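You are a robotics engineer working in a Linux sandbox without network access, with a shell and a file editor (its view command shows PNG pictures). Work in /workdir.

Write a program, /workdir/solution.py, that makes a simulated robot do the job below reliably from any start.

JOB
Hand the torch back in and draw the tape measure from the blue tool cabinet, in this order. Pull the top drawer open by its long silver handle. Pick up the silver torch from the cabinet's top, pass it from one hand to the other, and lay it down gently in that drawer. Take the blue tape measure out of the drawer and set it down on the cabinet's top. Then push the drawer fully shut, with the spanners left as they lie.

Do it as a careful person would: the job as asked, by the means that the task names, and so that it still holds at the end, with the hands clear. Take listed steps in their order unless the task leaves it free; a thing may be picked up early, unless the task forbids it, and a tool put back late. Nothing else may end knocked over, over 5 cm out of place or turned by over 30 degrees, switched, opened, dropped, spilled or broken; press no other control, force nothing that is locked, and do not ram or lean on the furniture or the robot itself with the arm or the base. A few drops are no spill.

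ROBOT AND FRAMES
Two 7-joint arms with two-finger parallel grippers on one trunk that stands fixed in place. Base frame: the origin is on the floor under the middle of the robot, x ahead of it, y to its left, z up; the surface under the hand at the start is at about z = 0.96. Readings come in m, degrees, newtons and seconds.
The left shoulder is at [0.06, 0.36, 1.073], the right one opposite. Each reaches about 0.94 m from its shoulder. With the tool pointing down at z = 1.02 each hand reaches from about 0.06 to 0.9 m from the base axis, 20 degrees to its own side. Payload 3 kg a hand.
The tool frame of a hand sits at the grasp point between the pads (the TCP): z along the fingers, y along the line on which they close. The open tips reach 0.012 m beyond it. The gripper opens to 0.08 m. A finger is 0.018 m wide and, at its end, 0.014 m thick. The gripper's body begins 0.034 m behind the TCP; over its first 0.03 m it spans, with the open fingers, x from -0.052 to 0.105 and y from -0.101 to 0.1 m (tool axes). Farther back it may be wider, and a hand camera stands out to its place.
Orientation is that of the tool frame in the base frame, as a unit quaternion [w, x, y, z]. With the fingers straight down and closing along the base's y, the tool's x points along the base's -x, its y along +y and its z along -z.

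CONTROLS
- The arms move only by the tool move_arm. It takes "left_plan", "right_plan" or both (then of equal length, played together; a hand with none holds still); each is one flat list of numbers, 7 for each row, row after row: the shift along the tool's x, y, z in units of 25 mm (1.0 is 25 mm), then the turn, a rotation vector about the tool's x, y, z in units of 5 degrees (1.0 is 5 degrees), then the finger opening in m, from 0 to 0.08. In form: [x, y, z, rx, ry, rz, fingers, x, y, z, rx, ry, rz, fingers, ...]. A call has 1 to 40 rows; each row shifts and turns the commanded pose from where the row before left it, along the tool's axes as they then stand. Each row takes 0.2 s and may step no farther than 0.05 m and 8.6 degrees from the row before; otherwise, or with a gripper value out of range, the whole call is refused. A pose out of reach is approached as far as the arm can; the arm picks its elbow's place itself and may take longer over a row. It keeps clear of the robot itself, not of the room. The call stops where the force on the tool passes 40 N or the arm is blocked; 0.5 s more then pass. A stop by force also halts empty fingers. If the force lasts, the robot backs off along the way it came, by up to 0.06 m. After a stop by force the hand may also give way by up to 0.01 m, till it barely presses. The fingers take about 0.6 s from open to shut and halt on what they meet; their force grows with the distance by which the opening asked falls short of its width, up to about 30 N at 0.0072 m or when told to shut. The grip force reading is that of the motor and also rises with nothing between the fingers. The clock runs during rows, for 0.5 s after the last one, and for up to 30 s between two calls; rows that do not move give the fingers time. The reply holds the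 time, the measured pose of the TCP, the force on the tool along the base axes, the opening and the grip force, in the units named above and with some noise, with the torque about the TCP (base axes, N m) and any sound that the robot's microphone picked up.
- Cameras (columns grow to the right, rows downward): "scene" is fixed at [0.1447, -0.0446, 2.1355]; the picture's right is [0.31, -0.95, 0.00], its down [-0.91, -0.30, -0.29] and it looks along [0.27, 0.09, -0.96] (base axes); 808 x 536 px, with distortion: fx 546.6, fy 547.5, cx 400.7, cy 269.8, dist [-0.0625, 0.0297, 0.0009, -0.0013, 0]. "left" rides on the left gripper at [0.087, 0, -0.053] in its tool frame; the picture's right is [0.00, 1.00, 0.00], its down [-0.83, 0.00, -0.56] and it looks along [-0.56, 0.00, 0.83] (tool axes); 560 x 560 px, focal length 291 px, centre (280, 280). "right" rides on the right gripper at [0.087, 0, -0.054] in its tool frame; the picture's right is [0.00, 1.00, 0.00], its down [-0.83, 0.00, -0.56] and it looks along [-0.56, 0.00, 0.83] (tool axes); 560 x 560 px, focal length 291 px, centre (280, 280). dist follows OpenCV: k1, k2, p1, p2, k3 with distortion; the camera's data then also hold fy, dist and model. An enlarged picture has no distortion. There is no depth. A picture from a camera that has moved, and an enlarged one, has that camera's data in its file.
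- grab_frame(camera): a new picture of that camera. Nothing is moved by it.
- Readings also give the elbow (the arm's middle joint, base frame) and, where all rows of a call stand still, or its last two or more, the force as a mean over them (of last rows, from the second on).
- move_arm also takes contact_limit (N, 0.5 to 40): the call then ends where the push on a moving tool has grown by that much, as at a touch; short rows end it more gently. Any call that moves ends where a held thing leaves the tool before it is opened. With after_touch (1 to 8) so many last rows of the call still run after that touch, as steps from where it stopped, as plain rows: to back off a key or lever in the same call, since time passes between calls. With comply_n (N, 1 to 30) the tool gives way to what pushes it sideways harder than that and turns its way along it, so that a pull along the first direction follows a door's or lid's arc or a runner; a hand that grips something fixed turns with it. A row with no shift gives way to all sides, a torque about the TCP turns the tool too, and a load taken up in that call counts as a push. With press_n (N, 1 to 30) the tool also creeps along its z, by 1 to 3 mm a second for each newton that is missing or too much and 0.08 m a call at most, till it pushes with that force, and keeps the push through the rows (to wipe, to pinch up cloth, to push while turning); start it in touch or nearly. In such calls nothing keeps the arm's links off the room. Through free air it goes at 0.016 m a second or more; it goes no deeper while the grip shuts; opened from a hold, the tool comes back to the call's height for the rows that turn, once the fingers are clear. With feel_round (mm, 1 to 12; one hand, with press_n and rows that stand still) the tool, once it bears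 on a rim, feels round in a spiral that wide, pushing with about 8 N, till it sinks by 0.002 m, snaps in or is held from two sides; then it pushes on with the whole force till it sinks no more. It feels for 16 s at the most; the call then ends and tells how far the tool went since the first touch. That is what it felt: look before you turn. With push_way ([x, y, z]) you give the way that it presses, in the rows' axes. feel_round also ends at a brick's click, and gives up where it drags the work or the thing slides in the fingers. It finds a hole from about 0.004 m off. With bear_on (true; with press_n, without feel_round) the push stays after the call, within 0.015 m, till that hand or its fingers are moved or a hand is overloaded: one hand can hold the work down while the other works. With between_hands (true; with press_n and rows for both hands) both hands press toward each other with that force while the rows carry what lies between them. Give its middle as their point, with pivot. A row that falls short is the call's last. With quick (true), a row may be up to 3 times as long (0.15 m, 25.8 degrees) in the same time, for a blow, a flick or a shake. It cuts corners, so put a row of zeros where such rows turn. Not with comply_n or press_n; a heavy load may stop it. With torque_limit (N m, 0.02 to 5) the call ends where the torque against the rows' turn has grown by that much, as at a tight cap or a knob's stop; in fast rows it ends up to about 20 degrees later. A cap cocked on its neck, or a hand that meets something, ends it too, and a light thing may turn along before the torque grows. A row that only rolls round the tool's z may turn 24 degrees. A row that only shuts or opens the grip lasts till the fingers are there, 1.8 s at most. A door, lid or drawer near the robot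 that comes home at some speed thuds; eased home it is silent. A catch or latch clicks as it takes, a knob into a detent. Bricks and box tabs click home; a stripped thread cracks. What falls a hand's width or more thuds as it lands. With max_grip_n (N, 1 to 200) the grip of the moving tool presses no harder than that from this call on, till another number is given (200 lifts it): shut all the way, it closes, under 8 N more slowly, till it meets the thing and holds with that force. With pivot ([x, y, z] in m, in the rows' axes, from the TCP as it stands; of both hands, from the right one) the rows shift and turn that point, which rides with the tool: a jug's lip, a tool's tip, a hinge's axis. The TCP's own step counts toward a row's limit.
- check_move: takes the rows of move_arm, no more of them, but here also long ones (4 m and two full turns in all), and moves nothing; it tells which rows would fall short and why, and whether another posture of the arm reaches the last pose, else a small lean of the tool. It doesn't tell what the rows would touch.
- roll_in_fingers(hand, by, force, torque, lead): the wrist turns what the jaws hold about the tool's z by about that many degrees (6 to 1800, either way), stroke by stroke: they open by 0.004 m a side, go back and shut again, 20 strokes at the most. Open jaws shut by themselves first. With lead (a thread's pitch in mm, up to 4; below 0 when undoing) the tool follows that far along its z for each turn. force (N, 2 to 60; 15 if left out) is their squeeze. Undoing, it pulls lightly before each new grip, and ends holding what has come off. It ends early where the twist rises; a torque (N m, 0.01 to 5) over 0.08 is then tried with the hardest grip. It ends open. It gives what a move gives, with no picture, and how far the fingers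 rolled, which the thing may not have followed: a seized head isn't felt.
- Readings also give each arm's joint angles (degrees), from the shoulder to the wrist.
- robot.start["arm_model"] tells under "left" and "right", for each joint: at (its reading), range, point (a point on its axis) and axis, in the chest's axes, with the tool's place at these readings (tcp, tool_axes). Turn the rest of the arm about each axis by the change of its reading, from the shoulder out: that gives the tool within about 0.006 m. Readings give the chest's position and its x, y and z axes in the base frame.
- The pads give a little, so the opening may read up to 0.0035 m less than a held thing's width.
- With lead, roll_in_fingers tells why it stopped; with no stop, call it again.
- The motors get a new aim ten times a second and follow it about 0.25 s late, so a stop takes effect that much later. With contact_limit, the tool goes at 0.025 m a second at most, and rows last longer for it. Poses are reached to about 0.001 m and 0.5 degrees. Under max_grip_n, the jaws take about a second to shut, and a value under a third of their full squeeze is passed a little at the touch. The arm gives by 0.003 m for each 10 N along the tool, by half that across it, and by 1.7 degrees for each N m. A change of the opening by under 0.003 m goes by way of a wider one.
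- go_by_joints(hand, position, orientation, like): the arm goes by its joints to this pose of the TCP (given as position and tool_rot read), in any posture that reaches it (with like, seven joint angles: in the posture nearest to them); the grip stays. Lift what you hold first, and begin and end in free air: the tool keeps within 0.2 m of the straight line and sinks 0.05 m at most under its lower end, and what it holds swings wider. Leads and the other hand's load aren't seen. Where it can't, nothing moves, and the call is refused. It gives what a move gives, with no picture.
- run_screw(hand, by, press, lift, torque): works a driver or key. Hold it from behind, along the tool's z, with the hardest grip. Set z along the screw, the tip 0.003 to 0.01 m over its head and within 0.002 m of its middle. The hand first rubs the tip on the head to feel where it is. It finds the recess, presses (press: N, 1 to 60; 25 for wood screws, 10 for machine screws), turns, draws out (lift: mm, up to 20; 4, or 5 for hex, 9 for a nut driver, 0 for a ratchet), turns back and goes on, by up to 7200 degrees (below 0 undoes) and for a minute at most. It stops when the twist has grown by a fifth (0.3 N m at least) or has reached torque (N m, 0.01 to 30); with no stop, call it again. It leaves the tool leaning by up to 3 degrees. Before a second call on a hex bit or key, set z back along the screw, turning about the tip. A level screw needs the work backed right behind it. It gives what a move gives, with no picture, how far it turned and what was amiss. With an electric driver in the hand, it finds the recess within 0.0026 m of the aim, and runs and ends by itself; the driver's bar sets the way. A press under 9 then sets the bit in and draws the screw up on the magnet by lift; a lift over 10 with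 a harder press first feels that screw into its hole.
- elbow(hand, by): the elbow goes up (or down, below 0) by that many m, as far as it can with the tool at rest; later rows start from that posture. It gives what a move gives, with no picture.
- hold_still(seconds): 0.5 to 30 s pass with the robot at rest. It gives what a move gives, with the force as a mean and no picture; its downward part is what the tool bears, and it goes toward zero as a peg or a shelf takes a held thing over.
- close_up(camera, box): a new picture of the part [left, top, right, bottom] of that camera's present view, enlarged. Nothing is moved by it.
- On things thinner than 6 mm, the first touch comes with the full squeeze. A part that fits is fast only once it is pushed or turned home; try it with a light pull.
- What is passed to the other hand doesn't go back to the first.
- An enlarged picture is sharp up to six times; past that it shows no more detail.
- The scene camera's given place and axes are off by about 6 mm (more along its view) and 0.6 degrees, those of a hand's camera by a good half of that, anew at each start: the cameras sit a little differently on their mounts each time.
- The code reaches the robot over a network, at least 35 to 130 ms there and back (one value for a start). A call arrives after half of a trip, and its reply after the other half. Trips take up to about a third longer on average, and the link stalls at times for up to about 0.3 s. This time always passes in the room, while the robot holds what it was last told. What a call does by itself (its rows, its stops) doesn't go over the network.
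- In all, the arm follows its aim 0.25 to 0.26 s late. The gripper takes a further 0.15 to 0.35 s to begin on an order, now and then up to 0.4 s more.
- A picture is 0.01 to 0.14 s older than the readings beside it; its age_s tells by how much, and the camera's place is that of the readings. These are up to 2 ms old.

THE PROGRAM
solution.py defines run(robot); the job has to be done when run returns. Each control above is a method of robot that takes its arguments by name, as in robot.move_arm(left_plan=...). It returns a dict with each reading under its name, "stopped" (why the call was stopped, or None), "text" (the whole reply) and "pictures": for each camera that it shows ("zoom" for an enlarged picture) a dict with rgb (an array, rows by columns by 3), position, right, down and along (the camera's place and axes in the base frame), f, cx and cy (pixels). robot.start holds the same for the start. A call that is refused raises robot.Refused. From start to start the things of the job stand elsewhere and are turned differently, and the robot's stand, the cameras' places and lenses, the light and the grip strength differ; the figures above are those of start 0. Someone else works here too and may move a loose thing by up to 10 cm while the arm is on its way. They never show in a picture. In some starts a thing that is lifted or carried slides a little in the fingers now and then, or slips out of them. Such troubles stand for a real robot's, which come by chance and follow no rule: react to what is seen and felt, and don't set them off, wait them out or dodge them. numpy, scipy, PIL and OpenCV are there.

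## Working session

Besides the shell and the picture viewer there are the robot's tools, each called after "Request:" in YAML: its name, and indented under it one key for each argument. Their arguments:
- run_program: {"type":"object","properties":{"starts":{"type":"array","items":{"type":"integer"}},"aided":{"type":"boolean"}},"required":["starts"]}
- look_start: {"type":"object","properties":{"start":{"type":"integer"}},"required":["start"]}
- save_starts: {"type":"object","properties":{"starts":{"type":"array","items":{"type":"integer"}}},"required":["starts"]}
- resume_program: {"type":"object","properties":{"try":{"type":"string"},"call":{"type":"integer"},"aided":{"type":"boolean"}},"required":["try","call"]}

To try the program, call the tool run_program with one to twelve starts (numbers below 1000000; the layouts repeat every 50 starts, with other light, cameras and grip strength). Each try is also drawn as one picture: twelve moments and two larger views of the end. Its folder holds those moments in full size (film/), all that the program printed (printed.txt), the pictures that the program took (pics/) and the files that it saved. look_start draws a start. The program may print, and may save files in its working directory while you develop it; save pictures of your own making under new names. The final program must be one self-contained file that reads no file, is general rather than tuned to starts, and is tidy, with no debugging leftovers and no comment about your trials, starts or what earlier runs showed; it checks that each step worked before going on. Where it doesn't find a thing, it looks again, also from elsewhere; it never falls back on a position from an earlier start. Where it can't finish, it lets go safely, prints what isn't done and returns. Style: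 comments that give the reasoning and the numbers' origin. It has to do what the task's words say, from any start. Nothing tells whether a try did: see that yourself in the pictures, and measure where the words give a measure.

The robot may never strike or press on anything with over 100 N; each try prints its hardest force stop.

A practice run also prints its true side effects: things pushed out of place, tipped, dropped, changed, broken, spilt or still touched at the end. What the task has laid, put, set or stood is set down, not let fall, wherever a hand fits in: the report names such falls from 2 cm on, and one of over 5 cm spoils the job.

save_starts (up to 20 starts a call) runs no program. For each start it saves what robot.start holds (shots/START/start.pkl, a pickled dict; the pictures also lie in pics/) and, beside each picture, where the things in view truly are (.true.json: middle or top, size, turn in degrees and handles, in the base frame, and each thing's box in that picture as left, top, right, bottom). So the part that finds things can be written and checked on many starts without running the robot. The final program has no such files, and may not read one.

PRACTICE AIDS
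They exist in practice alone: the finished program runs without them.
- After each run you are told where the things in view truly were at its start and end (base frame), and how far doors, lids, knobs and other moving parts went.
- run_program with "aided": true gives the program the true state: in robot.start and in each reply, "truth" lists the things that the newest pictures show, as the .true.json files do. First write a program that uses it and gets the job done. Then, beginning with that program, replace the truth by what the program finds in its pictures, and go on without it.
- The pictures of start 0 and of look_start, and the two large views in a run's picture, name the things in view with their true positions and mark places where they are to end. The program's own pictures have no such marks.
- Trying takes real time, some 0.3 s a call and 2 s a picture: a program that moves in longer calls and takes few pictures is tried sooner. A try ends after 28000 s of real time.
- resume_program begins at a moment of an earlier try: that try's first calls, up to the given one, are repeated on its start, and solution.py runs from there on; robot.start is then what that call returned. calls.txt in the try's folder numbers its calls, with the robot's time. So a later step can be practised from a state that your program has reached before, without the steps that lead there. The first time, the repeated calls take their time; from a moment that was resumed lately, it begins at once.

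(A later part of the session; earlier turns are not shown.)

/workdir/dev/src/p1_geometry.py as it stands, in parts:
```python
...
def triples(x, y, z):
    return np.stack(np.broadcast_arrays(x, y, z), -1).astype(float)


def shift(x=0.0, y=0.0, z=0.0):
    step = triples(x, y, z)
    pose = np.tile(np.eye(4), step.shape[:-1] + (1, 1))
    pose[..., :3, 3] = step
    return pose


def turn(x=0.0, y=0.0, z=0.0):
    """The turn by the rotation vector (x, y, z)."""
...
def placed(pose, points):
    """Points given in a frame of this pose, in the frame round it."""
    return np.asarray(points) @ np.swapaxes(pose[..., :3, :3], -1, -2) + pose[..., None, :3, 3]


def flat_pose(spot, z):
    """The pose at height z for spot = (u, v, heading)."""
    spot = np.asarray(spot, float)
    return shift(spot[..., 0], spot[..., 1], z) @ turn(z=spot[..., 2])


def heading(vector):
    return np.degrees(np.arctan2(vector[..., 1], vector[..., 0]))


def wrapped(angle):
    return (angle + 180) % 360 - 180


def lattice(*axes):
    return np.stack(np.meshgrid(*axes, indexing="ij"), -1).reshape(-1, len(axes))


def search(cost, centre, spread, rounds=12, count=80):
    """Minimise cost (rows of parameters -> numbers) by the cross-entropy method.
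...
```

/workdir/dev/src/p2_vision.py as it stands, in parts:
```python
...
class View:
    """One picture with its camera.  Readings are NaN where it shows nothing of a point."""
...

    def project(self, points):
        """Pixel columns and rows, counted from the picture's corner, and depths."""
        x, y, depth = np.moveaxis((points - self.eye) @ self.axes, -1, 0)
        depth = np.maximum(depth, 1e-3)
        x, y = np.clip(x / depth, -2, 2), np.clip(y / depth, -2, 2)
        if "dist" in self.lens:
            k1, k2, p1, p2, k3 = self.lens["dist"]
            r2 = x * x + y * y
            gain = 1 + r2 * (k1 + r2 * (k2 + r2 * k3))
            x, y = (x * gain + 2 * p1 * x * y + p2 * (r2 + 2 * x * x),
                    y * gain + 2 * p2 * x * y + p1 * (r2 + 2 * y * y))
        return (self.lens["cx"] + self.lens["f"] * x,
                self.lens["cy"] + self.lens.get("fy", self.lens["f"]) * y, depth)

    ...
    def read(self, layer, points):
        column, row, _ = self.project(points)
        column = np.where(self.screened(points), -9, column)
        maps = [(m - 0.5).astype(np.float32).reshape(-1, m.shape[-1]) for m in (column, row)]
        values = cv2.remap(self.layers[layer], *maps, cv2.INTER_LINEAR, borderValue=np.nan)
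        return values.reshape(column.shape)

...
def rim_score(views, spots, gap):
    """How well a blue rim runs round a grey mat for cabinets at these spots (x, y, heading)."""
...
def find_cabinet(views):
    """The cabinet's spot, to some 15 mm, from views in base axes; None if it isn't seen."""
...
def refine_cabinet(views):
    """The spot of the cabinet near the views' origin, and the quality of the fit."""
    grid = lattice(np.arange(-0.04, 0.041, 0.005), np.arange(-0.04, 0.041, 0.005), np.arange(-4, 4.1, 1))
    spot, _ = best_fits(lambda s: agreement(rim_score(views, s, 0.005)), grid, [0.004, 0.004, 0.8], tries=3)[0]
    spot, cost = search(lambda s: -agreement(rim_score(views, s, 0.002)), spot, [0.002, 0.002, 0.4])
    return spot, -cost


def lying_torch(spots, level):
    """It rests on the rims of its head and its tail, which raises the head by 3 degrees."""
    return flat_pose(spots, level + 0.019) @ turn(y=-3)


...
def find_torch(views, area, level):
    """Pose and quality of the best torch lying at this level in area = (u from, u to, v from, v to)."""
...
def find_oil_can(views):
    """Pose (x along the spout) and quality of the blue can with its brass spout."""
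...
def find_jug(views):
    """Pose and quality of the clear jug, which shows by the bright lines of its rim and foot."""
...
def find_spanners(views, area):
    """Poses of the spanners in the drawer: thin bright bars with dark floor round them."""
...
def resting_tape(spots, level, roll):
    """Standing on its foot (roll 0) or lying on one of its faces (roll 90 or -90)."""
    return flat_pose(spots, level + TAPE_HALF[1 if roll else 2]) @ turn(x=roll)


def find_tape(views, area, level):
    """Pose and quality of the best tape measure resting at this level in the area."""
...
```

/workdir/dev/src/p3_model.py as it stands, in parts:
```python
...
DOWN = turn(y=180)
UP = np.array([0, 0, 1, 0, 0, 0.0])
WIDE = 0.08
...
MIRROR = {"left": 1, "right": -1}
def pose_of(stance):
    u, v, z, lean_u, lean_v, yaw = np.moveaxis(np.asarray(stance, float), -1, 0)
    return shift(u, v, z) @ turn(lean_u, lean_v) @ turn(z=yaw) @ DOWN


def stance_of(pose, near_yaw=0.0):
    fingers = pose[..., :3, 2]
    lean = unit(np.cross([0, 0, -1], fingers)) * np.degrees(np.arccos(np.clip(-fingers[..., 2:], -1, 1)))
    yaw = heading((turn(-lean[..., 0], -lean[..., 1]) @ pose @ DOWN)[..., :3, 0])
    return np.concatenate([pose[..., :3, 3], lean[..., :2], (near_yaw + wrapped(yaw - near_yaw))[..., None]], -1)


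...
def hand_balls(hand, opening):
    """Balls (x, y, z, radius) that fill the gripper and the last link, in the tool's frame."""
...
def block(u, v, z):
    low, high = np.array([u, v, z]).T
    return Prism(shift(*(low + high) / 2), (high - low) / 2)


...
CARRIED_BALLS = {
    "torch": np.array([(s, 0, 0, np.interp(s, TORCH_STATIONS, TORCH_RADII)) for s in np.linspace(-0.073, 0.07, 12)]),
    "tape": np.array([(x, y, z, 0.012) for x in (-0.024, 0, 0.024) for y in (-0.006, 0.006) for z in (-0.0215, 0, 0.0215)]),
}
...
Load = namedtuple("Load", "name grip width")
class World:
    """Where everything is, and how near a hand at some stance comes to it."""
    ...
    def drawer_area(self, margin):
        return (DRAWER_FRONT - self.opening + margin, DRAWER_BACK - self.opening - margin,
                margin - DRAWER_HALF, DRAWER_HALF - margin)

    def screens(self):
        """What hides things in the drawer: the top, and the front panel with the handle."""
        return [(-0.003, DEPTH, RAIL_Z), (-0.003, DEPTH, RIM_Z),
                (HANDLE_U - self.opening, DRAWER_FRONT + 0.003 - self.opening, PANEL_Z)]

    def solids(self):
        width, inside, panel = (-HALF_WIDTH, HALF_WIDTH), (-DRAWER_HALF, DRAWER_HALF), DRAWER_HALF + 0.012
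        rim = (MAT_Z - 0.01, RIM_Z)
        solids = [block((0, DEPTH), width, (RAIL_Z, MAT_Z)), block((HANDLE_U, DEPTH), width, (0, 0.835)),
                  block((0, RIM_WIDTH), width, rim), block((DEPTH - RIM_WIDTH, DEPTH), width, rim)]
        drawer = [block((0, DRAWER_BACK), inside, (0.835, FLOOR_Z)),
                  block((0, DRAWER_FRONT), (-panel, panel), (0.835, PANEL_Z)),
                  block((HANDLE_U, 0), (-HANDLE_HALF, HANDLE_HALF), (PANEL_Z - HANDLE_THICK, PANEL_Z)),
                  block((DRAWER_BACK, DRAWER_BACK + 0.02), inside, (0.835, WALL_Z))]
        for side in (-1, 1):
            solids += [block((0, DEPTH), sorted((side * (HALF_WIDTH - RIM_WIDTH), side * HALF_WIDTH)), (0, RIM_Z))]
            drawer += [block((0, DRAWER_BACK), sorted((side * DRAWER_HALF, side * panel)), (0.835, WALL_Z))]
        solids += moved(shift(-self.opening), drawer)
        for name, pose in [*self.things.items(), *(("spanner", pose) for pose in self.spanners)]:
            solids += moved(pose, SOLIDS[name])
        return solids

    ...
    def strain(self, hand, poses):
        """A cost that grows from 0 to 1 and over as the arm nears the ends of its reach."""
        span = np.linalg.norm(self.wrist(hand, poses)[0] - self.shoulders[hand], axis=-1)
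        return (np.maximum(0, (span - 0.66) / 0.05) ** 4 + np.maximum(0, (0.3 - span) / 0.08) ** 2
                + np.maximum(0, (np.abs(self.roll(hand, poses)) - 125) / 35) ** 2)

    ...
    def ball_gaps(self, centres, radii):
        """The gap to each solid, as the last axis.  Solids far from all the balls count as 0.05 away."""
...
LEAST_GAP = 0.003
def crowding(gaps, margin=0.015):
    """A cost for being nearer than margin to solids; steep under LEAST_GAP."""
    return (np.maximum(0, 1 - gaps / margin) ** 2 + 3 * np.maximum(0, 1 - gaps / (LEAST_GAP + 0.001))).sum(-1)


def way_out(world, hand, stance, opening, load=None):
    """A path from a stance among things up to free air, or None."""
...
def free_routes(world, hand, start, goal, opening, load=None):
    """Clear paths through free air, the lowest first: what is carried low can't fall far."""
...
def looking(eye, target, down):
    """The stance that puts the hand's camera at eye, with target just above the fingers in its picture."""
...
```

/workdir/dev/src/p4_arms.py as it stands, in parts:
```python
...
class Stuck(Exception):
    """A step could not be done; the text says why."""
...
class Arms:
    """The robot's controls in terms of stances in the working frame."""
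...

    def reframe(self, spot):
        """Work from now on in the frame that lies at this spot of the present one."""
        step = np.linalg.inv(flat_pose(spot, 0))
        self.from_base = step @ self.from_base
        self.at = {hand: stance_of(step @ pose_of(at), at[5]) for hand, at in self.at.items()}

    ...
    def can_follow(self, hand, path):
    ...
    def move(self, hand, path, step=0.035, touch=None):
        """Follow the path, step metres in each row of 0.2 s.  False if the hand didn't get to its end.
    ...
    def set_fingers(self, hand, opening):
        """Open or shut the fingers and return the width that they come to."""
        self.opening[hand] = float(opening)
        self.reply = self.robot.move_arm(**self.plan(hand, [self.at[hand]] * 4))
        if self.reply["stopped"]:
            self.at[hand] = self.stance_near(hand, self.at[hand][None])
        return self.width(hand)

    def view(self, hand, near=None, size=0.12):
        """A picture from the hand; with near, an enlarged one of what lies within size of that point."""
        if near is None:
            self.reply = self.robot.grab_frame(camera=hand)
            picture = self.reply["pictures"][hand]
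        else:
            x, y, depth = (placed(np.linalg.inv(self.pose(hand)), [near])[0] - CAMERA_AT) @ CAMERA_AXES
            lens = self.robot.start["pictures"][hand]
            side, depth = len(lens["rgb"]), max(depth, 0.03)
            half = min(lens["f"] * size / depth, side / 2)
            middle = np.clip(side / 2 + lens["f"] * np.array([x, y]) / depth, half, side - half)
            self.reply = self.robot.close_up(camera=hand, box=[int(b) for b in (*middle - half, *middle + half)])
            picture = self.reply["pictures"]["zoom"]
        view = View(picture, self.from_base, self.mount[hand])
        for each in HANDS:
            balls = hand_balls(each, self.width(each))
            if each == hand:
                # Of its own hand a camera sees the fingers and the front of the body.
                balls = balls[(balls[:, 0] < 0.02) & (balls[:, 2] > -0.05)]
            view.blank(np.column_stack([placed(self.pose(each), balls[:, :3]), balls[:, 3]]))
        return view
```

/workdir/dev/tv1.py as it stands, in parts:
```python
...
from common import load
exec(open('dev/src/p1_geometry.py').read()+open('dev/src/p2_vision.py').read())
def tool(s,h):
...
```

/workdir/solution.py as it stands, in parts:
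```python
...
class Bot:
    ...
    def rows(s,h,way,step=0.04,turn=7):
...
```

```bash
cd /workdir/dev/src; python3 - <<'E'
s=open('p3_model.py').read()
s=s.replace('''        solids = [block((0, DEPTH), width, (RAIL_Z, MAT_Z)), block((HANDLE_U, DEPTH), width, (0, 0.835)),
                  block((0, RIM_WIDTH), width, rim), block((DEPTH - RIM_WIDTH, DEPTH), width, rim)]
        drawer = [block((0, DRAWER_BACK), inside, (0.835, FLOOR_Z)),
                  block((0, DRAWER_FRONT), (-panel, panel), (0.835, PANEL_Z)),''','''        solids = [block((0, DEPTH), width, (RAIL_Z, MAT_Z)),
                  block((-self.opening, DRAWER_BACK - self.opening), inside, (0.835, FLOOR_Z)),
                  block((HANDLE_U, DEPTH), width, (0, 0.835)),
                  block((0, RIM_WIDTH), width, rim), block((DEPTH - RIM_WIDTH, DEPTH), width, rim)]
        drawer = [block((0, DRAWER_FRONT), (-panel, panel), (0.835, PANEL_Z)),''')
s=s.replace('''    def solids(self):
''','''    def solids(self):
        """All prisms; the first is the cabinet's top and the second the drawer's floor."""
''')
s+='''# ---------------------------------------------------------------- grasps and places

# The middle of the pads lies this far beyond the TCP.
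PAD = shift(z=0.0035)
# Where the torch is held: by the head, or by the barrel well clear of its switch.  They are
# far enough apart for two hands.  Station, width, and the turn that puts the camera outward.
HEAD, BARREL = (0.058, 0.044, 180), (-0.025, 0.030, 0)

# A way to take a thing.  At frame's origin the pads close along its y, from above if nothing
# is changed.  slack: the shift along x and z, the pitch, roll and skew that each cost 1.
Pinch = namedtuple("Pinch", "frame width slack")
Grasp = namedtuple("Grasp", "cost hand stance opening load firm")


def pinches(name, pose):
    if name == "torch":
        return [Pinch(pose @ shift(station) @ turn(z=camera), width, (0.005, 0.004, 30, 30, 3))
                for station, width, camera in (HEAD, BARREL)]
    # The tape measure can be taken across either of its level axes, best across the thin one.
    return [Pinch(flat_pose([*pose[:2, 3], heading(pose[:3, axis]) + flip], pose[2, 3]), 2 * TAPE_HALF[axis],
                  (0.02, 0.02, 70, 10, 20))
            for axis in range(3) if abs(pose[2, axis]) < 0.5 for flip in (-90, 90)]


def pinching(pinch, rows):
    along, up, pitch, roll, skew = np.moveaxis(rows, -1, 0)
    return (pinch.frame @ shift(along, 0, up) @ turn(z=skew) @ turn(x=roll) @ turn(y=pitch)
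            @ DOWN @ np.linalg.inv(PAD))


def grasps(world, hand, name):
    """The best grasps of each kind that leave the hand clear of everything."""
    pose, found = world.things[name], []
    for pinch in pinches(name, pose):
        # Wide jaws forgive more, narrow ones fit in more places.
        for opening, handicap in {min(WIDE, pinch.width + 0.016): 0.3, min(WIDE, pinch.width + 0.036): 0}.items():
            def cost(rows):
                poses = pinching(pinch, rows)
                # Past 0.03 from its middle the pads would be off the thing.
                off = np.maximum(0, np.hypot(rows[:, 0], rows[:, 1]) - 0.028) / 0.002
                return (crowding(world.gaps(hand, poses, opening)) + world.strain(hand, poses)
                        + ((rows / pinch.slack) ** 2).sum(1) + off)

            # From above, and, under the cabinet's top, low with the camera uppermost.
            for pitch in (0, 65) if pose[2, 3] < RAIL_Z and pose[0, 3] > -0.06 else (0,):
                row, value = search(cost, [0, 0, pitch, 0, 0], np.minimum(pinch.slack, 20) * 0.6, rounds=14, count=48)
                tool = pinching(pinch, row)
                if world.gaps(hand, tool, opening).min() >= LEAST_GAP and np.hypot(*row[:2]) < 0.031:
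                    # As the jaws shut they turn the thing square to the pads.
                    load = Load(name, np.linalg.inv(pinching(pinch, row * [1, 1, 1, 0, 0])) @ pose, pinch.width)
                    firm = abs(row[0]) < 0.018 and abs(row[4]) < 20 and pinch.width < 0.07
                    found.append(Grasp(value + handicap + (0 if firm else 2), hand, stance_of(tool), opening, load, firm))
    return found


def release_opening(load):
    return min(WIDE, load.width + 0.02)


def places(world, hand, load, resting, seeds, spread, wish):
    """(stance, pose of the thing) for setting the load down, the best first.

    resting turns rows of parameters into poses of the thing; wish is a cost for those poses.
    """
    balls = CARRIED_BALLS[load.name]

    def gaps(things):
        own = world.ball_gaps(placed(things, balls[:, :3]), balls[:, 3])
        own[..., 0 if things[0, 2, 3] > RAIL_Z else 1] = 0.05      # what it is to rest on
        return np.minimum(own, world.gaps(hand, things @ np.linalg.inv(load.grip), release_opening(load)))

    def cost(rows):
        things = resting(rows)
        return crowding(gaps(things), 0.025) + world.strain(hand, things @ np.linalg.inv(load.grip)) + wish(things)

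    seeds = np.array(seeds, float)
    fits = sorted((search(cost, seed, spread, count=48) for seed in seeds[np.argsort(cost(seeds))[:8]]),
                  key=lambda fit: fit[1])
    things = resting(np.array([row for row, _ in fits]))
    return [(stance_of(thing @ np.linalg.inv(load.grip)), thing)
            for thing, gap in zip(things, gaps(things).min(1)) if gap >= LEAST_GAP]


def torch_places(world, hand, load):
    """Lengthwise in the drawer, so that it won't roll when that moves, and out of the way to the tape measure."""
    tape = world.things.get("tape")

    def wish(things):
        cost = 2 * things[:, 1, 0] ** 2
        if tape is not None:
            apart = things[:, :2, 3] - tape[:2, 3]
            cost += 2 * np.exp(-(apart[:, 1] / 0.12) ** 2) + 2 * np.exp(-(apart ** 2).sum(1) / 0.15 ** 2)
        return cost

    seeds = lattice(np.linspace(0.09 - world.opening, 0, 4), np.arange(-0.24, 0.25, 0.04), [0, 180], [0])
    return places(world, hand, load, lambda rows: lying_torch(rows[:, :3], FLOOR_Z) @ turn(x=rows[:, 3]),
                  seeds, [0.015, 0.015, 5, 6], wish)


def tape_places(world, hand, load, roll, on_top):
    """Near the middle of the top, or else in the open part of the drawer."""
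    level, middle = (MAT_Z, (0.4 * DEPTH, 0)) if on_top else (FLOOR_Z, (-0.4 * world.opening, 0))
    area = (0.07, DEPTH - 0.07, -0.2, 0.25) if on_top else (0.05 - world.opening, -0.02, -0.25, 0.26)
    now = pose_of(world.hands[hand]) @ load.grip

    def wish(things):
        turned = wrapped(heading(things[:, :3, 0]) - heading(now[:3, 0])) / (180 if on_top else 45)
        apart = things[:, :2, 3] - (middle if on_top else (middle[0], now[1, 3]))
        return ((apart / (0.1 if on_top else 0.05, 0.15)) ** 2).sum(1) + turned ** 2

    seeds = lattice(np.linspace(*area[:2], 4), np.linspace(*area[2:], 13), heading(now[:3, 0]) + np.arange(0, 360, 45))
    return places(world, hand, load, lambda rows: resting_tape(rows, level, roll), seeds, [0.015, 0.015, 12], wish)


def taking_over(torch, part, roll, pitch):
    """The pose of a hand that takes this part of a torch, rolled round it from its upper side."""
    station, _, camera = part
    return torch @ shift(station) @ turn(x=roll) @ turn(z=camera) @ turn(y=pitch) @ DOWN @ np.linalg.inv(PAD)


def meetings(world, giver, load, part):
    """(giver's stance, taker's roll, taker's pitch) for passing the torch, the best first.

    Each hand leans in from its own side, about a quarter turn from the other.  They meet
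    low over the mat, where a torch that slips has not far to fall.
    """
    taker = OTHER[giver]
    balls = hand_balls(giver, WIDE), hand_balls(taker, WIDE)

    def poses(rows):
        torch = shift(*rows[:, :3].T) @ turn(z=rows[:, 3]) @ turn(y=rows[:, 4]) @ turn(x=rows[:, 5])
        return torch @ np.linalg.inv(load.grip), taking_over(torch, part, rows[:, 6], rows[:, 7])

    def cost(rows):
        giving, taking = poses(rows)
        a, b = (placed(pose, each[:, :3]).astype(np.float32) for pose, each in zip((giving, taking), balls))
        apart = np.linalg.norm(a[:, :, None] - b[:, None], axis=-1) - balls[0][:, 3:] - balls[1][:, 3]
        total = crowding(apart.min((1, 2))[:, None], 0.02) + crowding(world.gaps(giver, giving, WIDE, load), 0.03)
        for hand, pose in ((giver, giving), (taker, taking)):
            away = pose @ shift(z=-0.09)
            total += world.strain(hand, pose) + world.strain(hand, away) + crowding(world.gaps(hand, away, WIDE), 0.03)
        total += crowding(world.gaps(taker, taking, WIDE), 0.03)
        past_middle = np.maximum(0, np.abs(rows[:, :2] - (DEPTH / 2, 0)) - (0.08, 0.15)) / 0.06
        return (total + (past_middle ** 2).sum(1) + (rows[:, 2] - MAT_Z) / 0.05 + (rows[:, 4] / 20) ** 2
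                + ((np.abs(rows[:, 6]) - 85) / 15) ** 2 + (rows[:, 7] / 15) ** 2)

    towards = heading(np.array([DEPTH / 2, 0, 0]) - (world.shoulders["left"] + world.shoulders["right"]) / 2)
    fits = []
    for ahead in (1, -1):
        for swing in (-25, 0, 25):
            lean = 45 * MIRROR[giver] * ahead
            seed = [0.17, 0.08, MAT_Z + 0.1, towards + swing + 90 * (1 - ahead), 0, -lean, 2 * lean, 0]
            fits.append(search(cost, seed, [0.04, 0.05, 0.01, 8, 4, 6, 4, 4], rounds=10, count=40))
    return [(stance_of(poses(row[None])[0][0]), row[6], row[7]) for row, _ in sorted(fits, key=lambda fit: fit[1])]


'''
s=s.replace("def tape_places(world, hand, load, roll, on_top):","def tape_places(world, hand, load, now, roll, on_top):").replace("    now = pose_of(world.hands[hand]) @ load.grip\n","")
open('p3_model.py','w').write(s)
E
cat > p5_job.py <<'E'
# ---------------------------------------------------------------- the job

TOP_AREA = (0.02, DEPTH - 0.02, 0.02 - HALF_WIDTH, HALF_WIDTH - 0.02)
FIND = {"torch": find_torch, "tape": find_tape}
SCORE = {"torch": torch_score, "tape": tape_score}
# Fits of a lower quality than this are taken for chance likenesses.
SURE = {"torch": 0.45, "tape": 0.45, "oil can": 0.4, "jug": 0.2, "cabinet": 0.3}


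def level_of(pose):
    return MAT_Z if pose[2, 3] > RAIL_Z else FLOOR_Z


class Job:
    def __init__(self, robot):
        self.arms = Arms(robot)
        self.world = None
        self.on_handle = None       # the hand that holds the handle

    # ------------------------------------------------------------ getting about

    def route(self, hand, way):
        """A clear path to where the way begins, and the way as it goes on from there; None if out of reach."""
        arms = self.arms
        failed = []
        for path in free_routes(self.world, hand, arms.at[hand], way[0], arms.opening[hand], arms.load[hand]):
            onward = np.array(way) + (path[-1] - way[0])
            if failed.count(path[-1][5]) < 3:
                if arms.can_follow(hand, [*path[1:], *onward[1:]]):
                    return path, onward
                failed.append(path[-1][5])
        return None

    def go(self, hand, way):
        """Move to the beginning of the way and return the way; None if that or the way can't be done."""
        route = self.route(hand, way)
        if route and self.arms.move(hand, route[0][1:]):
            return route[1]
        return None

    def park(self, hand):
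        """Put the hand high up on its own side, out of the other's way and view."""
        shoulders = self.world.shoulders
        ahead = heading(shoulders["left"] - shoulders["right"]) - 90
        bearing = wrapped(heading(-(shoulders["left"] + shoulders["right"])) - ahead)
        for outward, reach in ((45, 0.38), (25, 0.42), (60, 0.42)):
            angle = ahead + np.clip(bearing + MIRROR[hand] * outward, -90, 90)
            spot = placed(flat_pose([*shoulders[hand][:2], angle], 1.3), [(reach, 0, 0)])[0]
            if np.linalg.norm(spot - self.arms.at[hand][:3]) < 0.01:
                return
            if self.go(hand, [np.r_[spot, 0, 0, angle - 20 * MIRROR[hand]]]) is not None:
                return
        raise Stuck(f"the {hand} hand could not be moved aside")

    def leave(self, hand):
        """Bring the hand up out from among things."""
        arms = self.arms
        if arms.load[hand]:
            arms.move(hand, [arms.at[hand] + 0.005 * UP], step=0.003)
        way = way_out(self.world, hand, arms.at[hand], arms.opening[hand], arms.load[hand])
        if way is None or not arms.move(hand, way[1:], step=0.01):
            raise Stuck(f"the {hand} hand found no clear way out")

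    # ------------------------------------------------------------ looking

    def view(self, hand, **enlarged):
        view = self.arms.view(hand, **enlarged)
        view.screens = self.world.screens()
        return view

    def view_from(self, hand, eyes, target):
        """A list with a picture of the target from the first of these places that the hand can get to."""
        for eye in eyes:
            stance = looking(eye, target, down=[1, 0, 1])
            if self.world.gaps(hand, pose_of(stance), WIDE).min() > 0.02 and self.go(hand, [stance]) is not None:
                return [self.view(hand)]
        return []

    def views_of_top(self, hands, sideways=0.15):
        views = []
        for hand in hands:
            v = MIRROR[hand] * sideways
            eyes = [(u, v + shunt, z) for u, z in ((0, 1.38), (-0.1, 1.36), (-0.2, 1.33)) for shunt in (0, -v, v)]
            views += self.view_from(hand, eyes, (0.2, 0.6 * v, MAT_Z))
        return views

    def views_of_drawer(self, hand):
        """Pictures one by one: two of the open part from above, then low ones under the top."""
        front = -self.world.opening
        for v in (0.12, -0.12):
            eyes = [(front + u, v + shunt, 1.25) for u in (0.03, 0.1, -0.05) for shunt in (0, -0.5 * v)]
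            yield self.view_from(hand, eyes, (front / 2 + 0.02, 0.7 * v, FLOOR_Z))
        for v in (-0.15, 0.15, 0):
            eyes = [(u, v, z) for u, z in ((-0.19, 1.02), (-0.22, 1.06), (-0.16, 1.08))]
            yield self.view_from(hand, eyes, (0.03, v, FLOOR_Z))

    def survey(self):
        """Find the cabinet, take its frame for the working one, and find what stands on it."""
        arms, pictures = self.arms, self.arms.robot.start["pictures"]
        spot = find_cabinet([View(pictures["scene"], np.eye(4))]
                            + [View(pictures[hand], np.eye(4), arms.mount[hand]) for hand in HANDS])
        for yaw in (0, 40):
            if spot is None:
                # Look again from higher up, and then more to the sides.
                for hand in HANDS:
                    arms.move(hand, [np.r_[0.4, 0.25 * MIRROR[hand], 1.4, 0, -10, yaw * MIRROR[hand]]])
                spot = find_cabinet([arms.view(hand) for hand in HANDS])
        if spot is None:
            raise Stuck("the cabinet was not found")
        arms.reframe(spot)
        # Until the top has been seen, the hands keep above anything that could stand on it.
        self.world = World(arms.shoulders())
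        for hand in HANDS:
            arms.move(hand, [arms.at[hand] + max(0, 1.27 - arms.at[hand][2]) * UP])
        for sideways in (0.15, 0.22):
            views = self.views_of_top(HANDS, sideways)
            spot, quality = refine_cabinet(views) if views else (None, 0)
            if quality > SURE["cabinet"]:
                break
        else:
            raise Stuck("the cabinet's rim could not be made out")
        arms.reframe(spot)
        self.world.shoulders = arms.shoulders()
        for view in views:
            view.reframe(spot)
        self.note_top(views)

    def note_top(self, views):
        things = self.world.things
        for name, (pose, quality) in (("oil can", find_oil_can(views)), ("jug", find_jug(views)),
                                      ("torch", find_torch(views, TOP_AREA, MAT_Z))):
            if quality > SURE[name]:
                things[name] = pose

    def look_in_drawer(self, hand):
        """Find the spanners and the tape measure."""
        world, views = self.world, []
        for count, view in enumerate(self.views_of_drawer(hand)):
            views += view
            if count > 0 and view:
                pose, quality = find_tape(views, world.drawer_area(0.015), FLOOR_Z)
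                # Under the top it is worth a low look even if a part of it has been seen.
                if quality > SURE["tape"] and (pose[0, 3] < 0 or count > 2):
                    world.things["tape"] = pose
                    break
        world.spanners = find_spanners(views, world.drawer_area(0.01)) if views else []

    # ------------------------------------------------------------ the drawer

    def room_for_drawer(self):
        """How far the drawer can come out before it gets near the foot of an arm."""
        for opening in np.arange(0.05, TRAVEL - 0.004, 0.002):
            for u, v, _ in self.world.shoulders.values():
                for front, half, radius in ((HANDLE_U, HANDLE_HALF, 0.082), (0, DRAWER_HALF + 0.012, 0.102)):
                    if np.hypot(max(0, front - opening - u), max(0, abs(v) - half)) < radius:
                        return opening - 0.002
        return opening

    def grip_handle(self, hands, opening):
        """Pinch the handle from above and below, at a place from where it can be slid to this opening."""
        arms, world = self.arms, self.world
        middle = (world.shoulders["left"] + world.shoulders["right"]) / 2
        for hand in hands:
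            self.park(OTHER[hand])
            arms.opening[hand] = 0.06
            # The arm folds best with the hand a third of the way from the robot's middle to its shoulder.
            best = middle[1] + (world.shoulders[hand][1] - middle[1]) / 3
            for v in sorted(np.arange(-0.26, 0.261, 0.02), key=lambda v: abs(v - best))[:12]:
                pinch = np.array([HANDLE_U + 0.004 - world.opening, v, HANDLE_Z, 0, -90, -90 * MIRROR[hand]])
                way = [pinch + [-0.03, 0, 0.16, 0, 35, 0], pinch + [-0.035, 0, 0.03, 0, 5, 0],
                       pinch + [-0.03, 0, 0, 0, 0, 0], pinch, pinch + [world.opening - opening, 0, 0, 0, 0, 0]]
                way = self.go(hand, way)
                if way is None:
                    continue
                if (arms.move(hand, way[1:3], step=0.015) and arms.move(hand, way[3:4], touch=8)
                        and abs(arms.set_fingers(hand, 0) - HANDLE_THICK) < 0.004):
                    self.on_handle = hand
                    return
                arms.set_fingers(hand, 0.06)
                arms.move(hand, way[2::-1], step=0.015)
        raise Stuck("the drawer's handle could not be gripped")

    def slide_drawer(self, opening):
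        """Move the drawer, by the hand on its handle, to this opening or till it meets something."""
        arms, world, hand = self.arms, self.world, self.on_handle
        start = arms.at[hand]
        shut = arms.pose(hand)[0, 3] + world.opening

        def at(out):
            return start + [world.opening - out, 0, 0, 0, 0, 0]

        # Slowly through the catch in the first and last 0.02 m, and wherever it is near the robot.
        if opening > world.opening:
            (arms.move(hand, [at(max(world.opening, 0.02))], step=0.004)
             and arms.move(hand, [at(max(world.opening, opening - 0.03))], step=0.012)
             and arms.move(hand, [at(opening)], step=0.004, touch=10))
        else:
            (arms.move(hand, [at(max(opening, min(world.opening, 0.025)))], step=0.012)
             and arms.move(hand, [at(opening)], step=0.002, touch=20))
        world.slide_drawer(shut - arms.pose(hand)[0, 3])

    def release_handle(self):
        arms, hand = self.arms, self.on_handle
        if hand:
            arms.set_fingers(hand, 0.06)
            self.on_handle, pinch = None, arms.at[hand]
            if not arms.move(hand, [pinch + [-0.03, 0, 0, 0, 0, 0], pinch + [-0.035, 0, 0.03, 0, 5, 0],
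                                    pinch + [-0.03, 0, 0.16, 0, 35, 0]], step=0.015):
                raise Stuck("the hand could not leave the handle")
            arms.opening[hand] = WIDE
            self.park(hand)

    def open_drawer(self):
        opening = self.room_for_drawer()
        self.grip_handle(HANDS, opening)
        self.slide_drawer(opening)
        self.release_handle()


E
python3 - <<'E'
s=open('p2_vision.py').read()
s=s.replace('''    def project(self, points):''','''    def reframe(self, spot):
        step = np.linalg.inv(flat_pose(spot, 0))
        self.axes, self.eye = step[:3, :3] @ self.axes, placed(step, [self.eye])[0]

    def project(self, points):''')
open('p2_vision.py','w').write(s)
E
cd /workdir; cat > dev/build.sh <<'E'
#!/bin/bash
# build.sh [tail.py ...]: solution.py from the parts, with dev hooks if a tail is named
cd /workdir; cat dev/src/p*.py > solution.py
if [ -n "$1" ]; then cat dev/hooks.py "$@" >> solution.py; fi
python3 -m py_compile solution.py && python3 -m pyflakes solution.py 2>/dev/null | head
E
chmod +x dev/build.sh; cat > dev/hooks.py <<'E'

# ======== DEV HOOKS ========
import pickle, time, traceback, copy
np.set_printoptions(precision=3, suppress=True, linewidth=200)
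DEV = {'n': 0, 'truth': {}, 't0': time.time(), 'job': None}
def log(*a):
    with open('log.txt', 'a') as f: print(*a, file=f)
def res(*a):
    log('RES', *a)
    with open('res.txt', 'a') as f: print(*a, file=f)
def true_spot(name):
    t = DEV['truth'].get(name)
    if t is None: return None
    F = DEV['job'].arms.from_base
    return np.r_[placed(F, [t['centre']])[0], wrapped(t.get('yaw', 0) + heading(F[:3, 0])), t.get('tilt', 0)]
class Spy:
    def __init__(s, r):
        s.r, s.start, s.Refused = r, r.start, r.Refused; s.calls = 0; s.note(r.start)
    def note(s, rep):
        for t in rep.get('truth') or []: DEV['truth'][t['name']] = t
    def __getattr__(s, k):
        def call(**kw):
            rep = getattr(s.r, k)(**kw); s.calls += 1; s.note(rep)
            if k == 'check_move':
                if 'every row' not in rep['text']: log('  #%d check' % s.calls, list(kw)[0][:1], rep['text'].split('(', 1)[-1][:150])
            elif k == 'move_arm':
                h = 'left' if 'left_plan' in kw else 'right'; j = DEV['job']
                w, x, y, z = rep[h + '_tool_rot']; P = shift(*rep[h + '_position']); P[:3, :3] = Rotation.from_quat([x, y, z, w]).as_matrix()
                st = stance_of(j.arms.from_base @ P) if j else 0
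                log('#%d t%.0f %s n%d' % (s.calls, rep['time_s'], h[0].upper(), len(kw[h + '_plan']) // 7), st[:3], st[3:].round(), 'w%.4f' % rep[h + '_gripper_width'], 'F', rep[h + '_ft_force'],
                    'q', np.round(rep[h + '_joint angles']).astype(int), 'T%s' % kw['contact_limit'] if 'contact_limit' in kw else '', (rep['stopped'] or '')[:130], 'SHORT' if 'out of reach' in rep['text'] else '',
                    [l for l in rep['text'].split('\n') if 'sound' in l or 'heard' in l][:1] or '')
            return rep
        return call
_view = Job.view
def _spy_view(self, hand, **kw):
    v = _view(self, hand, **kw); DEV['n'] += 1
    d = dict(picture={k: x for k, x in v.lens.items()}, frame=self.arms.from_base, mount=self.arms.mount[hand], screens=v.screens, hand=hand, opening=self.world.opening,
             blank=np.packbits(np.isnan(v.layers['light'])), truth=self.arms.reply.get('truth'), pose={h: self.arms.pose(h) for h in HANDS}, load={h: tuple(l) if l else None for h, l in self.arms.load.items()},
             where=[f.name for f in traceback.extract_stack()[-8:-1]])
    pickle.dump(d, open('v%02d.pkl' % DEV['n'], 'wb')); log('  view v%02d' % DEV['n'], hand, 'zoom' if kw else '', d['where'][-3:])
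    return v
Job.view = _spy_view
def _wrap_find(name):
    f = globals()[name]
    def g(*a, **k):
        t = time.time(); out = f(*a, **k)
        if name == 'find_spanners': log('  ', name, [np.r_[p[:2, 3], heading(p[:3, 0])] for p in out], '%.1fs' % (time.time() - t))
        else:
            tn = {'find_torch': 'torch', 'find_tape': 'tape measure', 'find_oil_can': 'oil can', 'find_jug': 'measuring jug'}[name]
            log('  ', name, np.r_[out[0][:3, 3], heading(out[0][:3, 0])], 'q%.2f' % out[1], 'true', true_spot(tn), '%.1fs' % (time.time() - t))
        return out
    globals()[name] = g
for _n in ('find_torch', 'find_tape', 'find_oil_can', 'find_jug', 'find_spanners'): _wrap_find(_n)
FIND.update(torch=find_torch, tape=find_tape)
_init = Job.__init__
def _spy_init(self, robot):
    _init(self, Spy(robot)); DEV['job'] = self
Job.__init__ = _spy_init
def cab_error(job):
    t = DEV['truth'].get('tool cabinet top')
    if t:
        D = job.arms.from_base @ flat_pose([*t['top'][:2], t['yaw'] + 90], 0) @ shift(-0.23)
        return np.r_[D[:2, 3] * 1000, heading(D[:3, 0])].round(2)
E
cat > /tmp/tail.py <<'E'
def run(robot):
    job=Job(robot)
    try:
        job.survey(); res('cab',cab_error(job))
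        o=job.room_for_drawer()
        job.grip_handle(HANDS,o); job.slide_drawer(o); res('planned',o,'got',job.world.opening)
        a=job.arms; h=job.on_handle; u0=a.pose(h)[0,3]
        a.move(h,[a.at[h]-[0.08,0,0,0,0,0]],step=0.002,touch=10)
        res('limit',job.world.opening+u0-a.pose(h)[0,3],a.reply['stopped'],a.reply['left_joint angles'],a.reply['right_joint angles'],a.reply['left_moment'])
        p=robot.grab_frame(camera='scene')
    except Exception: res(traceback.format_exc())
E
dev/build.sh /tmp/tail.py
```

```text
(no output)
```

Request:
run_program:
  starts: [0,2,8]
  aided: true

```text
start 0: the program ran to its end; ended at 7 s after 5 calls; force stops 0; side effects: none; picture: runs/014_start0/film.png
truly, at the start (base frame, m): top tool cabinet drawer middle [0.571, 0.01, 0.872], slid to 0.0 (shut 0.0, open 0.375); torch middle [0.739, 0.178, 0.982], turned -106.0 degrees; tool cabinet top top [0.67, 0.01, 0.96], turned -90.0 degrees; oil can middle [0.57, -0.23, 1.053], turned -80.0 degrees; measuring jug middle [0.8, -0.23, 1.032], turned -60.0 degrees
truly, at the end (base frame, m): top tool cabinet drawer middle [0.571, 0.01, 0.872], slid to 0.0 (shut 0.0, open 0.375); torch middle [0.739, 0.178, 0.982], turned -106.0 degrees; tool cabinet top top [0.67, 0.01, 0.96], turned -90.0 degrees; oil can middle [0.57, -0.23, 1.053], turned -80.0 degrees; measuring jug middle [0.8, -0.23, 1.032], turned -60.0 degrees
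truly, parts that move: top tool cabinet drawer slides from 0 (shut) to 375 (open) mm: 0 at the start, 0 to 0 on the way, 0 at the end

start 2: the program ran to its end; ended at 8 s after 5 calls; force stops 0; side effects: none; picture: runs/014_start2/film.png
truly, at the start (base frame, m): top tool cabinet drawer middle [0.571, -0.04, 0.872], slid to 0.0 (shut 0.0, open 0.375); torch middle [0.692, 0.149, 0.982], turned 158.0 degrees; tool cabinet top top [0.67, -0.04, 0.96], turned -90.0 degrees; oil can middle [0.57, -0.19, 1.053], turned -80.0 degrees; measuring jug middle [0.8, -0.28, 1.032], turned -60.0 degrees
truly, at the end (base frame, m): top tool cabinet drawer middle [0.571, -0.04, 0.872], slid to 0.0 (shut 0.0, open 0.375); torch middle [0.692, 0.149, 0.982], turned 158.0 degrees; tool cabinet top top [0.67, -0.04, 0.96], turned -90.0 degrees; oil can middle [0.57, -0.19, 1.053], turned -80.0 degrees; measuring jug middle [0.8, -0.28, 1.032], turned -60.0 degrees
truly, parts that move: top tool cabinet drawer slides from 0 (shut) to 375 (open) mm: 0 at the start, 0 to 0 on the way, 0 at the end

start 8: the program ran to its end; ended at 8 s after 5 calls; force stops 0; side effects: none; picture: runs/014_start8/film.png
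truly, at the start (base frame, m): top tool cabinet drawer middle [0.571, 0.06, 0.872], slid to -0.0 (shut 0.0, open 0.375); torch middle [0.764, 0.035, 0.982], turned -119.0 degrees; tool cabinet top top [0.67, 0.06, 0.96], turned -90.0 degrees; oil can middle [0.57, -0.178, 1.053], turned -80.0 degrees; measuring jug middle [0.8, -0.18, 1.032], turned -60.0 degrees
truly, at the end (base frame, m): top tool cabinet drawer middle [0.571, 0.06, 0.872], slid to -0.0 (shut 0.0, open 0.375); torch middle [0.764, 0.035, 0.982], turned -119.0 degrees; tool cabinet top top [0.67, 0.06, 0.96], turned -90.0 degrees; oil can middle [0.57, -0.178, 1.053], turned -80.0 degrees; measuring jug middle [0.8, -0.18, 1.032], turned -60.0 degrees
truly, parts that move: top tool cabinet drawer slides from 0 (shut) to 375 (open) mm: -0 at the start, -0 to -0 on the way, -0 at the end
```

```bash
cd /workdir; cat runs/014_start0/log.txt; ls runs/014_start0
```

```text
#1 t5 L n1 [0.068 0.208 1.269] [0. 0. 0.] w0.0799 F [-0.9, 0.2, -1.3] q [  7 -16   9 107   2  89  16]    
#2 t6 R n1 [ 0.013 -0.196  1.282] [0. 0. 0.] w0.0800 F [0.5, 0.9, 0.3] q [ 13 -23   8 111   3  92  21]    
#4 t7 L n6 [0.089 0.137 1.334] [-6. -3. -5.] w0.0799 F [-0.1, -0.6, 1.2] q [10 -9 12 91  6 93 17]    
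RES Traceback (most recent call last):
  File "solution.py", line 1311, in run
    job.survey(); res('cab',cab_error(job))
    ~~~~~~~~~~^^
  File "solution.py", line 1140, in survey
    views = self.views_of_top(HANDS, sideways)
  File "solution.py", line 1108, in views_of_top
    views += self.view_from(hand, eyes, (0.2, 0.6 * v, MAT_Z))
             ~~~~~~~~~~~~~~^^^^^^^^^^^^^^^^^^^^^^^^^^^^^^^^^^^
  File "solution.py", line 1100, in view_from
    return [self.view(hand)]
            ~~~~~~~~~^^^^^^
  File "solution.py", line 1280, in _spy_view
    v = _view(self, hand, **kw); DEV['n'] += 1
  File "solution.py", line 1091, in view
    view = self.arms.view(hand, **enlarged)
  File "solution.py", line 1017, in view
    balls = hand_balls(each, self.width(each))
                             ~~~~~~~~~~^^^^^^
  File "solution.py", line 942, in width
    return self.reply[hand + "_gripper_width"]
           ~~~~~~~~~~^^^^^^^^^^^^^^^^^^^^^^^^^
KeyError: 'left_gripper_width'

calls.txt
film
film.png
log.txt
pics
printed.txt
res.txt
solution.py
```

```bash
cd /workdir; wc -l dev/src/*; python3 - <<'E'
s=open('dev/src/p4_arms.py').read()
s=s.replace('''            self.reply = self.robot.grab_frame(camera=hand)
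            picture = self.reply["pictures"][hand]
''','''            picture = self.robot.grab_frame(camera=hand)["pictures"][hand]
''').replace('''            self.reply = self.robot.close_up(camera=hand, box=[int(b) for b in (*middle - half, *middle + half)])
            picture = self.reply["pictures"]["zoom"]
''','''            box = [int(edge) for edge in (*middle - half, *middle + half)]
            picture = self.robot.close_up(camera=hand, box=box)["pictures"]["zoom"]
''')
open('dev/src/p4_arms.py','w').write(s)
s=open('dev/hooks.py').read()
s=s.replace("truth=self.arms.reply.get('truth')","truth=DEV.get('last')").replace("        for t in rep.get('truth') or []:","        DEV['last'] = rep.get('truth')\n        for t in rep.get('truth') or []:")
open('dev/hooks.py','w').write(s)
E
dev/build.sh /tmp/tail.py
```

```text
  125 dev/src/p1_geometry.py
  333 dev/src/p2_vision.py
  442 dev/src/p3_model.py
  124 dev/src/p4_arms.py
  219 dev/src/p5_job.py
 1243 total
```

Request:
run_program:
  starts: [0]
  aided: true

```text
start 0: the program ran to its end; ended at 43 s after 20 calls; force stops 0; side effects: cabinet drawer6 is still touched; picture: runs/015_start0/film.png
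truly, at the start (base frame, m): top tool cabinet drawer middle [0.571, 0.01, 0.872], slid to 0.0 (shut 0.0, open 0.375); torch middle [0.739, 0.178, 0.982], turned -106.0 degrees; tool cabinet top top [0.67, 0.01, 0.96], turned -90.0 degrees; oil can middle [0.57, -0.23, 1.053], turned -80.0 degrees; measuring jug middle [0.8, -0.23, 1.032], turned -60.0 degrees
truly, at the end (base frame, m): top tool cabinet drawer middle [0.346, 0.01, 0.872], slid to 0.2249 (shut 0.0, open 0.375); torch middle [0.739, 0.178, 0.982], turned -106.0 degrees; top tool cabinet drawer inside top [0.436, 0.01, 0.852], turned -90.0 degrees; tool cabinet top top [0.67, 0.01, 0.96], turned -90.0 degrees; spanner middle [0.434, 0.177, 0.856], turned -3.0 degrees; spanner middle [0.444, 0.01, 0.856], turned 0.0 degrees; spanner middle [0.436, -0.157, 0.856], turned 0.0 degrees; polisher switch middle [0.465, -0.67, 0.933], turned to 0.0 degrees (shut 0.0, open 90.0); second tool cabinet drawer middle [0.571, 0.01, 0.779], slid to 0.0 (shut 0.0, open 0.375)
truly, parts that move: top tool cabinet drawer slides from 0 (shut) to 375 (open) mm: 0 at the start, 0 to 224.9 on the way, 224.9 at the end; polisher switch turns from 0 (shut) to 90 (open) degrees: 0 at the start, 0 to 0 on the way, 0 at the end; second tool cabinet drawer slides from 0 (shut) to 375 (open) mm: 0 at the start, 0 to 0 on the way, 0 at the end; third tool cabinet drawer slides from 0 (shut) to 375 (open) mm: 0 at the start, 0 to 0 on the way, 0 at the end; fourth tool cabinet drawer slides from 0 (shut) to 375 (open) mm: 0 at the start, 0 to 0 on the way, 0 at the end
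```

```bash
cd /workdir; cat $(ls -d runs/*_start0 | tail -1)/log.txt | cut -c1-260
```

```text
#1 t4 L n1 [0.068 0.208 1.27 ] [0. 0. 0.] w0.0799 F [-0.9, 0.2, -1.2] q [  7 -16   9 107   2  89  16]    
#2 t5 R n1 [ 0.013 -0.196  1.282] [0. 0. 0.] w0.0800 F [0.5, 0.9, 0.3] q [ 13 -23   8 111   3  92  21]    
#4 t7 L n6 [0.089 0.137 1.334] [-6. -3. -6.] w0.0799 F [0.0, -0.6, 1.2] q [10 -9 12 91  6 93 16]    
  view v01 left  ['survey', 'views_of_top', 'view_from']
#7 t9 R n6 [ 0.091 -0.136  1.333] [ 6. -3.  6.] w0.0800 F [-0.8, -1.0, -1.5] q [14 -7 10 89  5 92 19]    
  view v02 right  ['survey', 'views_of_top', 'view_from']
   find_oil_can [ 0.13  -0.262  0.96  97.722] q0.90 true [  0.132  -0.232   1.053 -80.08    0.   ] 0.2s
   find_jug [ 0.354 -0.22   0.96   0.   ] q0.55 true [  0.362  -0.232   1.032 -60.08    0.   ] 0.7s
   find_torch [   0.3      0.176    0.979 -104.224] q0.78 true [   0.301    0.176    0.982 -106.08     0.   ] 1.9s
RES cab [ 2.07  8.28 -0.08]
#10 t16 R n18 [-0.109 -0.629  1.299] [ -0.  -0. -25.] w0.0800 F [-1.3, 0.6, -0.4] q [ -7 -34 -25 114 -14  97  -6]    
#12 t21 L n20 [-0.057  0.12   1.075] [  0. -55. -90.] w0.0599 F [-0.1, -0.3, -0.4] q [  4 -50  39 171 -35  10 -14]    
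#13 t25 L n12 [-0.058  0.119  0.916] [  0. -90. -90.] w0.0599 F [-0.3, 0.1, -0.2] q [  19   11   43  165 -119   93   80]    
#14 t27 L n1 [-0.028  0.12   0.917] [  0. -90. -90.] w0.0599 F [-0.7, -0.4, -1.0] q [  17   12   39  163 -125   92   79] T8   
#15 t29 L n3 [-0.028  0.12   0.916] [  0. -90. -90.] w0.0238 F [-1.3, 0.5, -0.5] q [  17   12   39  163 -125   92   79]    
#16 t30 L n5 [-0.046  0.12   0.916] [  0. -90. -90.] w0.0238 F [4.2, 2.6, 0.3] q [  18   11   41  164 -122   93   80]    
#17 t34 L n20 [-0.172  0.12   0.916] [  0. -90. -90.] w0.0238 F [-1.9, 1.3, 0.0] q [ 49   8  40 169 -91  95  85]  stopped in row 12 (left hand): the arm was blocked (hand on something outside); the commanded pose is now the measured one  
RES planned 0.2860000000000002 got 0.1441998606816482
#18 t42 L n40 [-0.251  0.12   0.916] [  1. -90. -90.] w0.0238 F [2.0, 2.5, 0.6] q [ 62  11  46 166 -74 100  86] T10   
#19 t43 L n1 [-0.253  0.12   0.916] [  1. -90. -90.] w0.0238 F [2.7, 0.0, 0.1] q [ 62  11  46 166 -73 100  86] T10   
RES limit 0.2249997826169961 None [62.0, 11.0, 45.7, 166.0, -73.1, 99.6, 86.4] [-6.8, -34.0, -25.3, 113.6, -13.9, 97.4, -5.5] [0.1, -0.38, 0.01]
```

```bash
cd /workdir; cat > dev/off.py <<'E'
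import sys,time,pickle,glob,os; sys.path.insert(0,'/workdir/dev')
exec(''.join(open(f).read() for f in sorted(glob.glob('/workdir/dev/src/p*.py'))))
np.set_printoptions(precision=3,suppress=True,linewidth=200)
def loadv(f,frame=None):
    d=pickle.load(open(f,'rb')); v=View(d['picture'],d['frame'] if frame is None else frame,d['mount']); v.screens=d['screens']
    m=np.unpackbits(d['blank'])[:v.layers['light'].size].reshape(v.layers['light'].shape)>0
    for l in v.layers.values(): l[m]=np.nan
    v.d=d; return v
def tr(v,name):
    return [t for t in (v.d['truth'] or []) if t['name']==name]
def true_frame(v):
    t=tr(v,'tool cabinet top')[0]; return np.linalg.inv(flat_pose([*t['top'][:2],t['yaw']+90],0)@shift(-0.23))
def draw(v,P,col=(255,0,0),im=None,k=1,r=1):
    if im is None:
        im=v.lens['rgb'].copy(); im[np.isnan(v.layers['light'])]//=2
        if k!=1: im=cv2.resize(im,None,fx=k,fy=k,interpolation=cv2.INTER_CUBIC)
    c,rw,_=v.project(np.asarray(P).reshape(-1,3))
    for a,b in zip(c,rw): cv2.circle(im,(int(a*k),int(b*k)),r,col,-1)
    return im
def show(ims,cols,g=0.8,size=None):
    if size: ims=[cv2.resize(i,(size,size),interpolation=cv2.INTER_AREA) for i in ims]
    ims=list(ims)
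    while len(ims)%cols: ims.append(ims[0]*0)
    im=np.vstack([np.hstack(ims[k:k+cols]) for k in range(0,len(ims),cols)]); cv2.imwrite('/workdir/dev/sheet.png',(255*(im[...,::-1]/255)**g).astype('uint8'))
E
cat > /tmp/f.py <<'E'
exec(open('dev/off.py').read())
ims=[];vs=[]
for n in (1,2):
    f='runs/015_start0/v%02d.pkl'%n; v=loadv(f); v=loadv(f,true_frame(v)); vs.append(v); print(v.d['mount'])
    s=np.linspace(-1,1,15); E=np.vstack([triples(a,s,0) for a in (-1,1)]+[triples(s,a,0) for a in (-1,1)])*[0.218,0.328,0]+[0.23,0,0.968]
    im=draw(v,E,k=1.4); im=draw(v,E-[0,0,0.008],(0,255,0),im,k=1.4); ims.append(im)
    for d in (-0.008,-0.004,-0.002,0,0.002,0.004):
        print(n,d,[np.nanmean(x).round(2) for x in rim_score([v],np.array([[d,d,0]]),0.002)[0].reshape(4,14)])
print(refine_cabinet(vs))
show(ims,2)
E
python3 /tmp/f.py 2>&1 | grep -v -i warn
```

```text
  print(n,d,[np.nanmean(x).round(2) for x in rim_score([v],np.array([[d,d,0]]),0.002)[0].reshape(4,14)])
[-0.     0.002 -0.01 ]
1 -0.008 [np.float32(-0.02), np.float32(nan), np.float32(nan), np.float32(nan)]
1 -0.004 [np.float32(0.48), np.float32(nan), np.float32(nan), np.float32(nan)]
1 -0.002 [np.float32(0.65), np.float32(nan), np.float32(nan), np.float32(nan)]
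1 0 [np.float32(0.33), np.float32(nan), np.float32(nan), np.float32(nan)]
1 0.002 [np.float32(0.07), np.float32(nan), np.float32(nan), np.float32(nan)]
1 0.004 [np.float32(0.01), np.float32(nan), np.float32(nan), np.float32(nan)]
[ 0.002 -0.002  0.003]
2 -0.008 [np.float32(-0.07), np.float32(nan), np.float32(nan), np.float32(nan)]
2 -0.004 [np.float32(0.47), np.float32(nan), np.float32(nan), np.float32(nan)]
2 -0.002 [np.float32(0.84), np.float32(nan), np.float32(nan), np.float32(nan)]
2 0 [np.float32(0.51), np.float32(nan), np.float32(nan), np.float32(nan)]
2 0.002 [np.float32(0.08), np.float32(nan), np.float32(nan), np.float32(nan)]
2 0.004 [np.float32(-0.02), np.float32(nan), np.float32(nan), np.float32(nan)]
(array([-0.002, -0.008,  0.076]), np.float64(0.48442626580959414))
```

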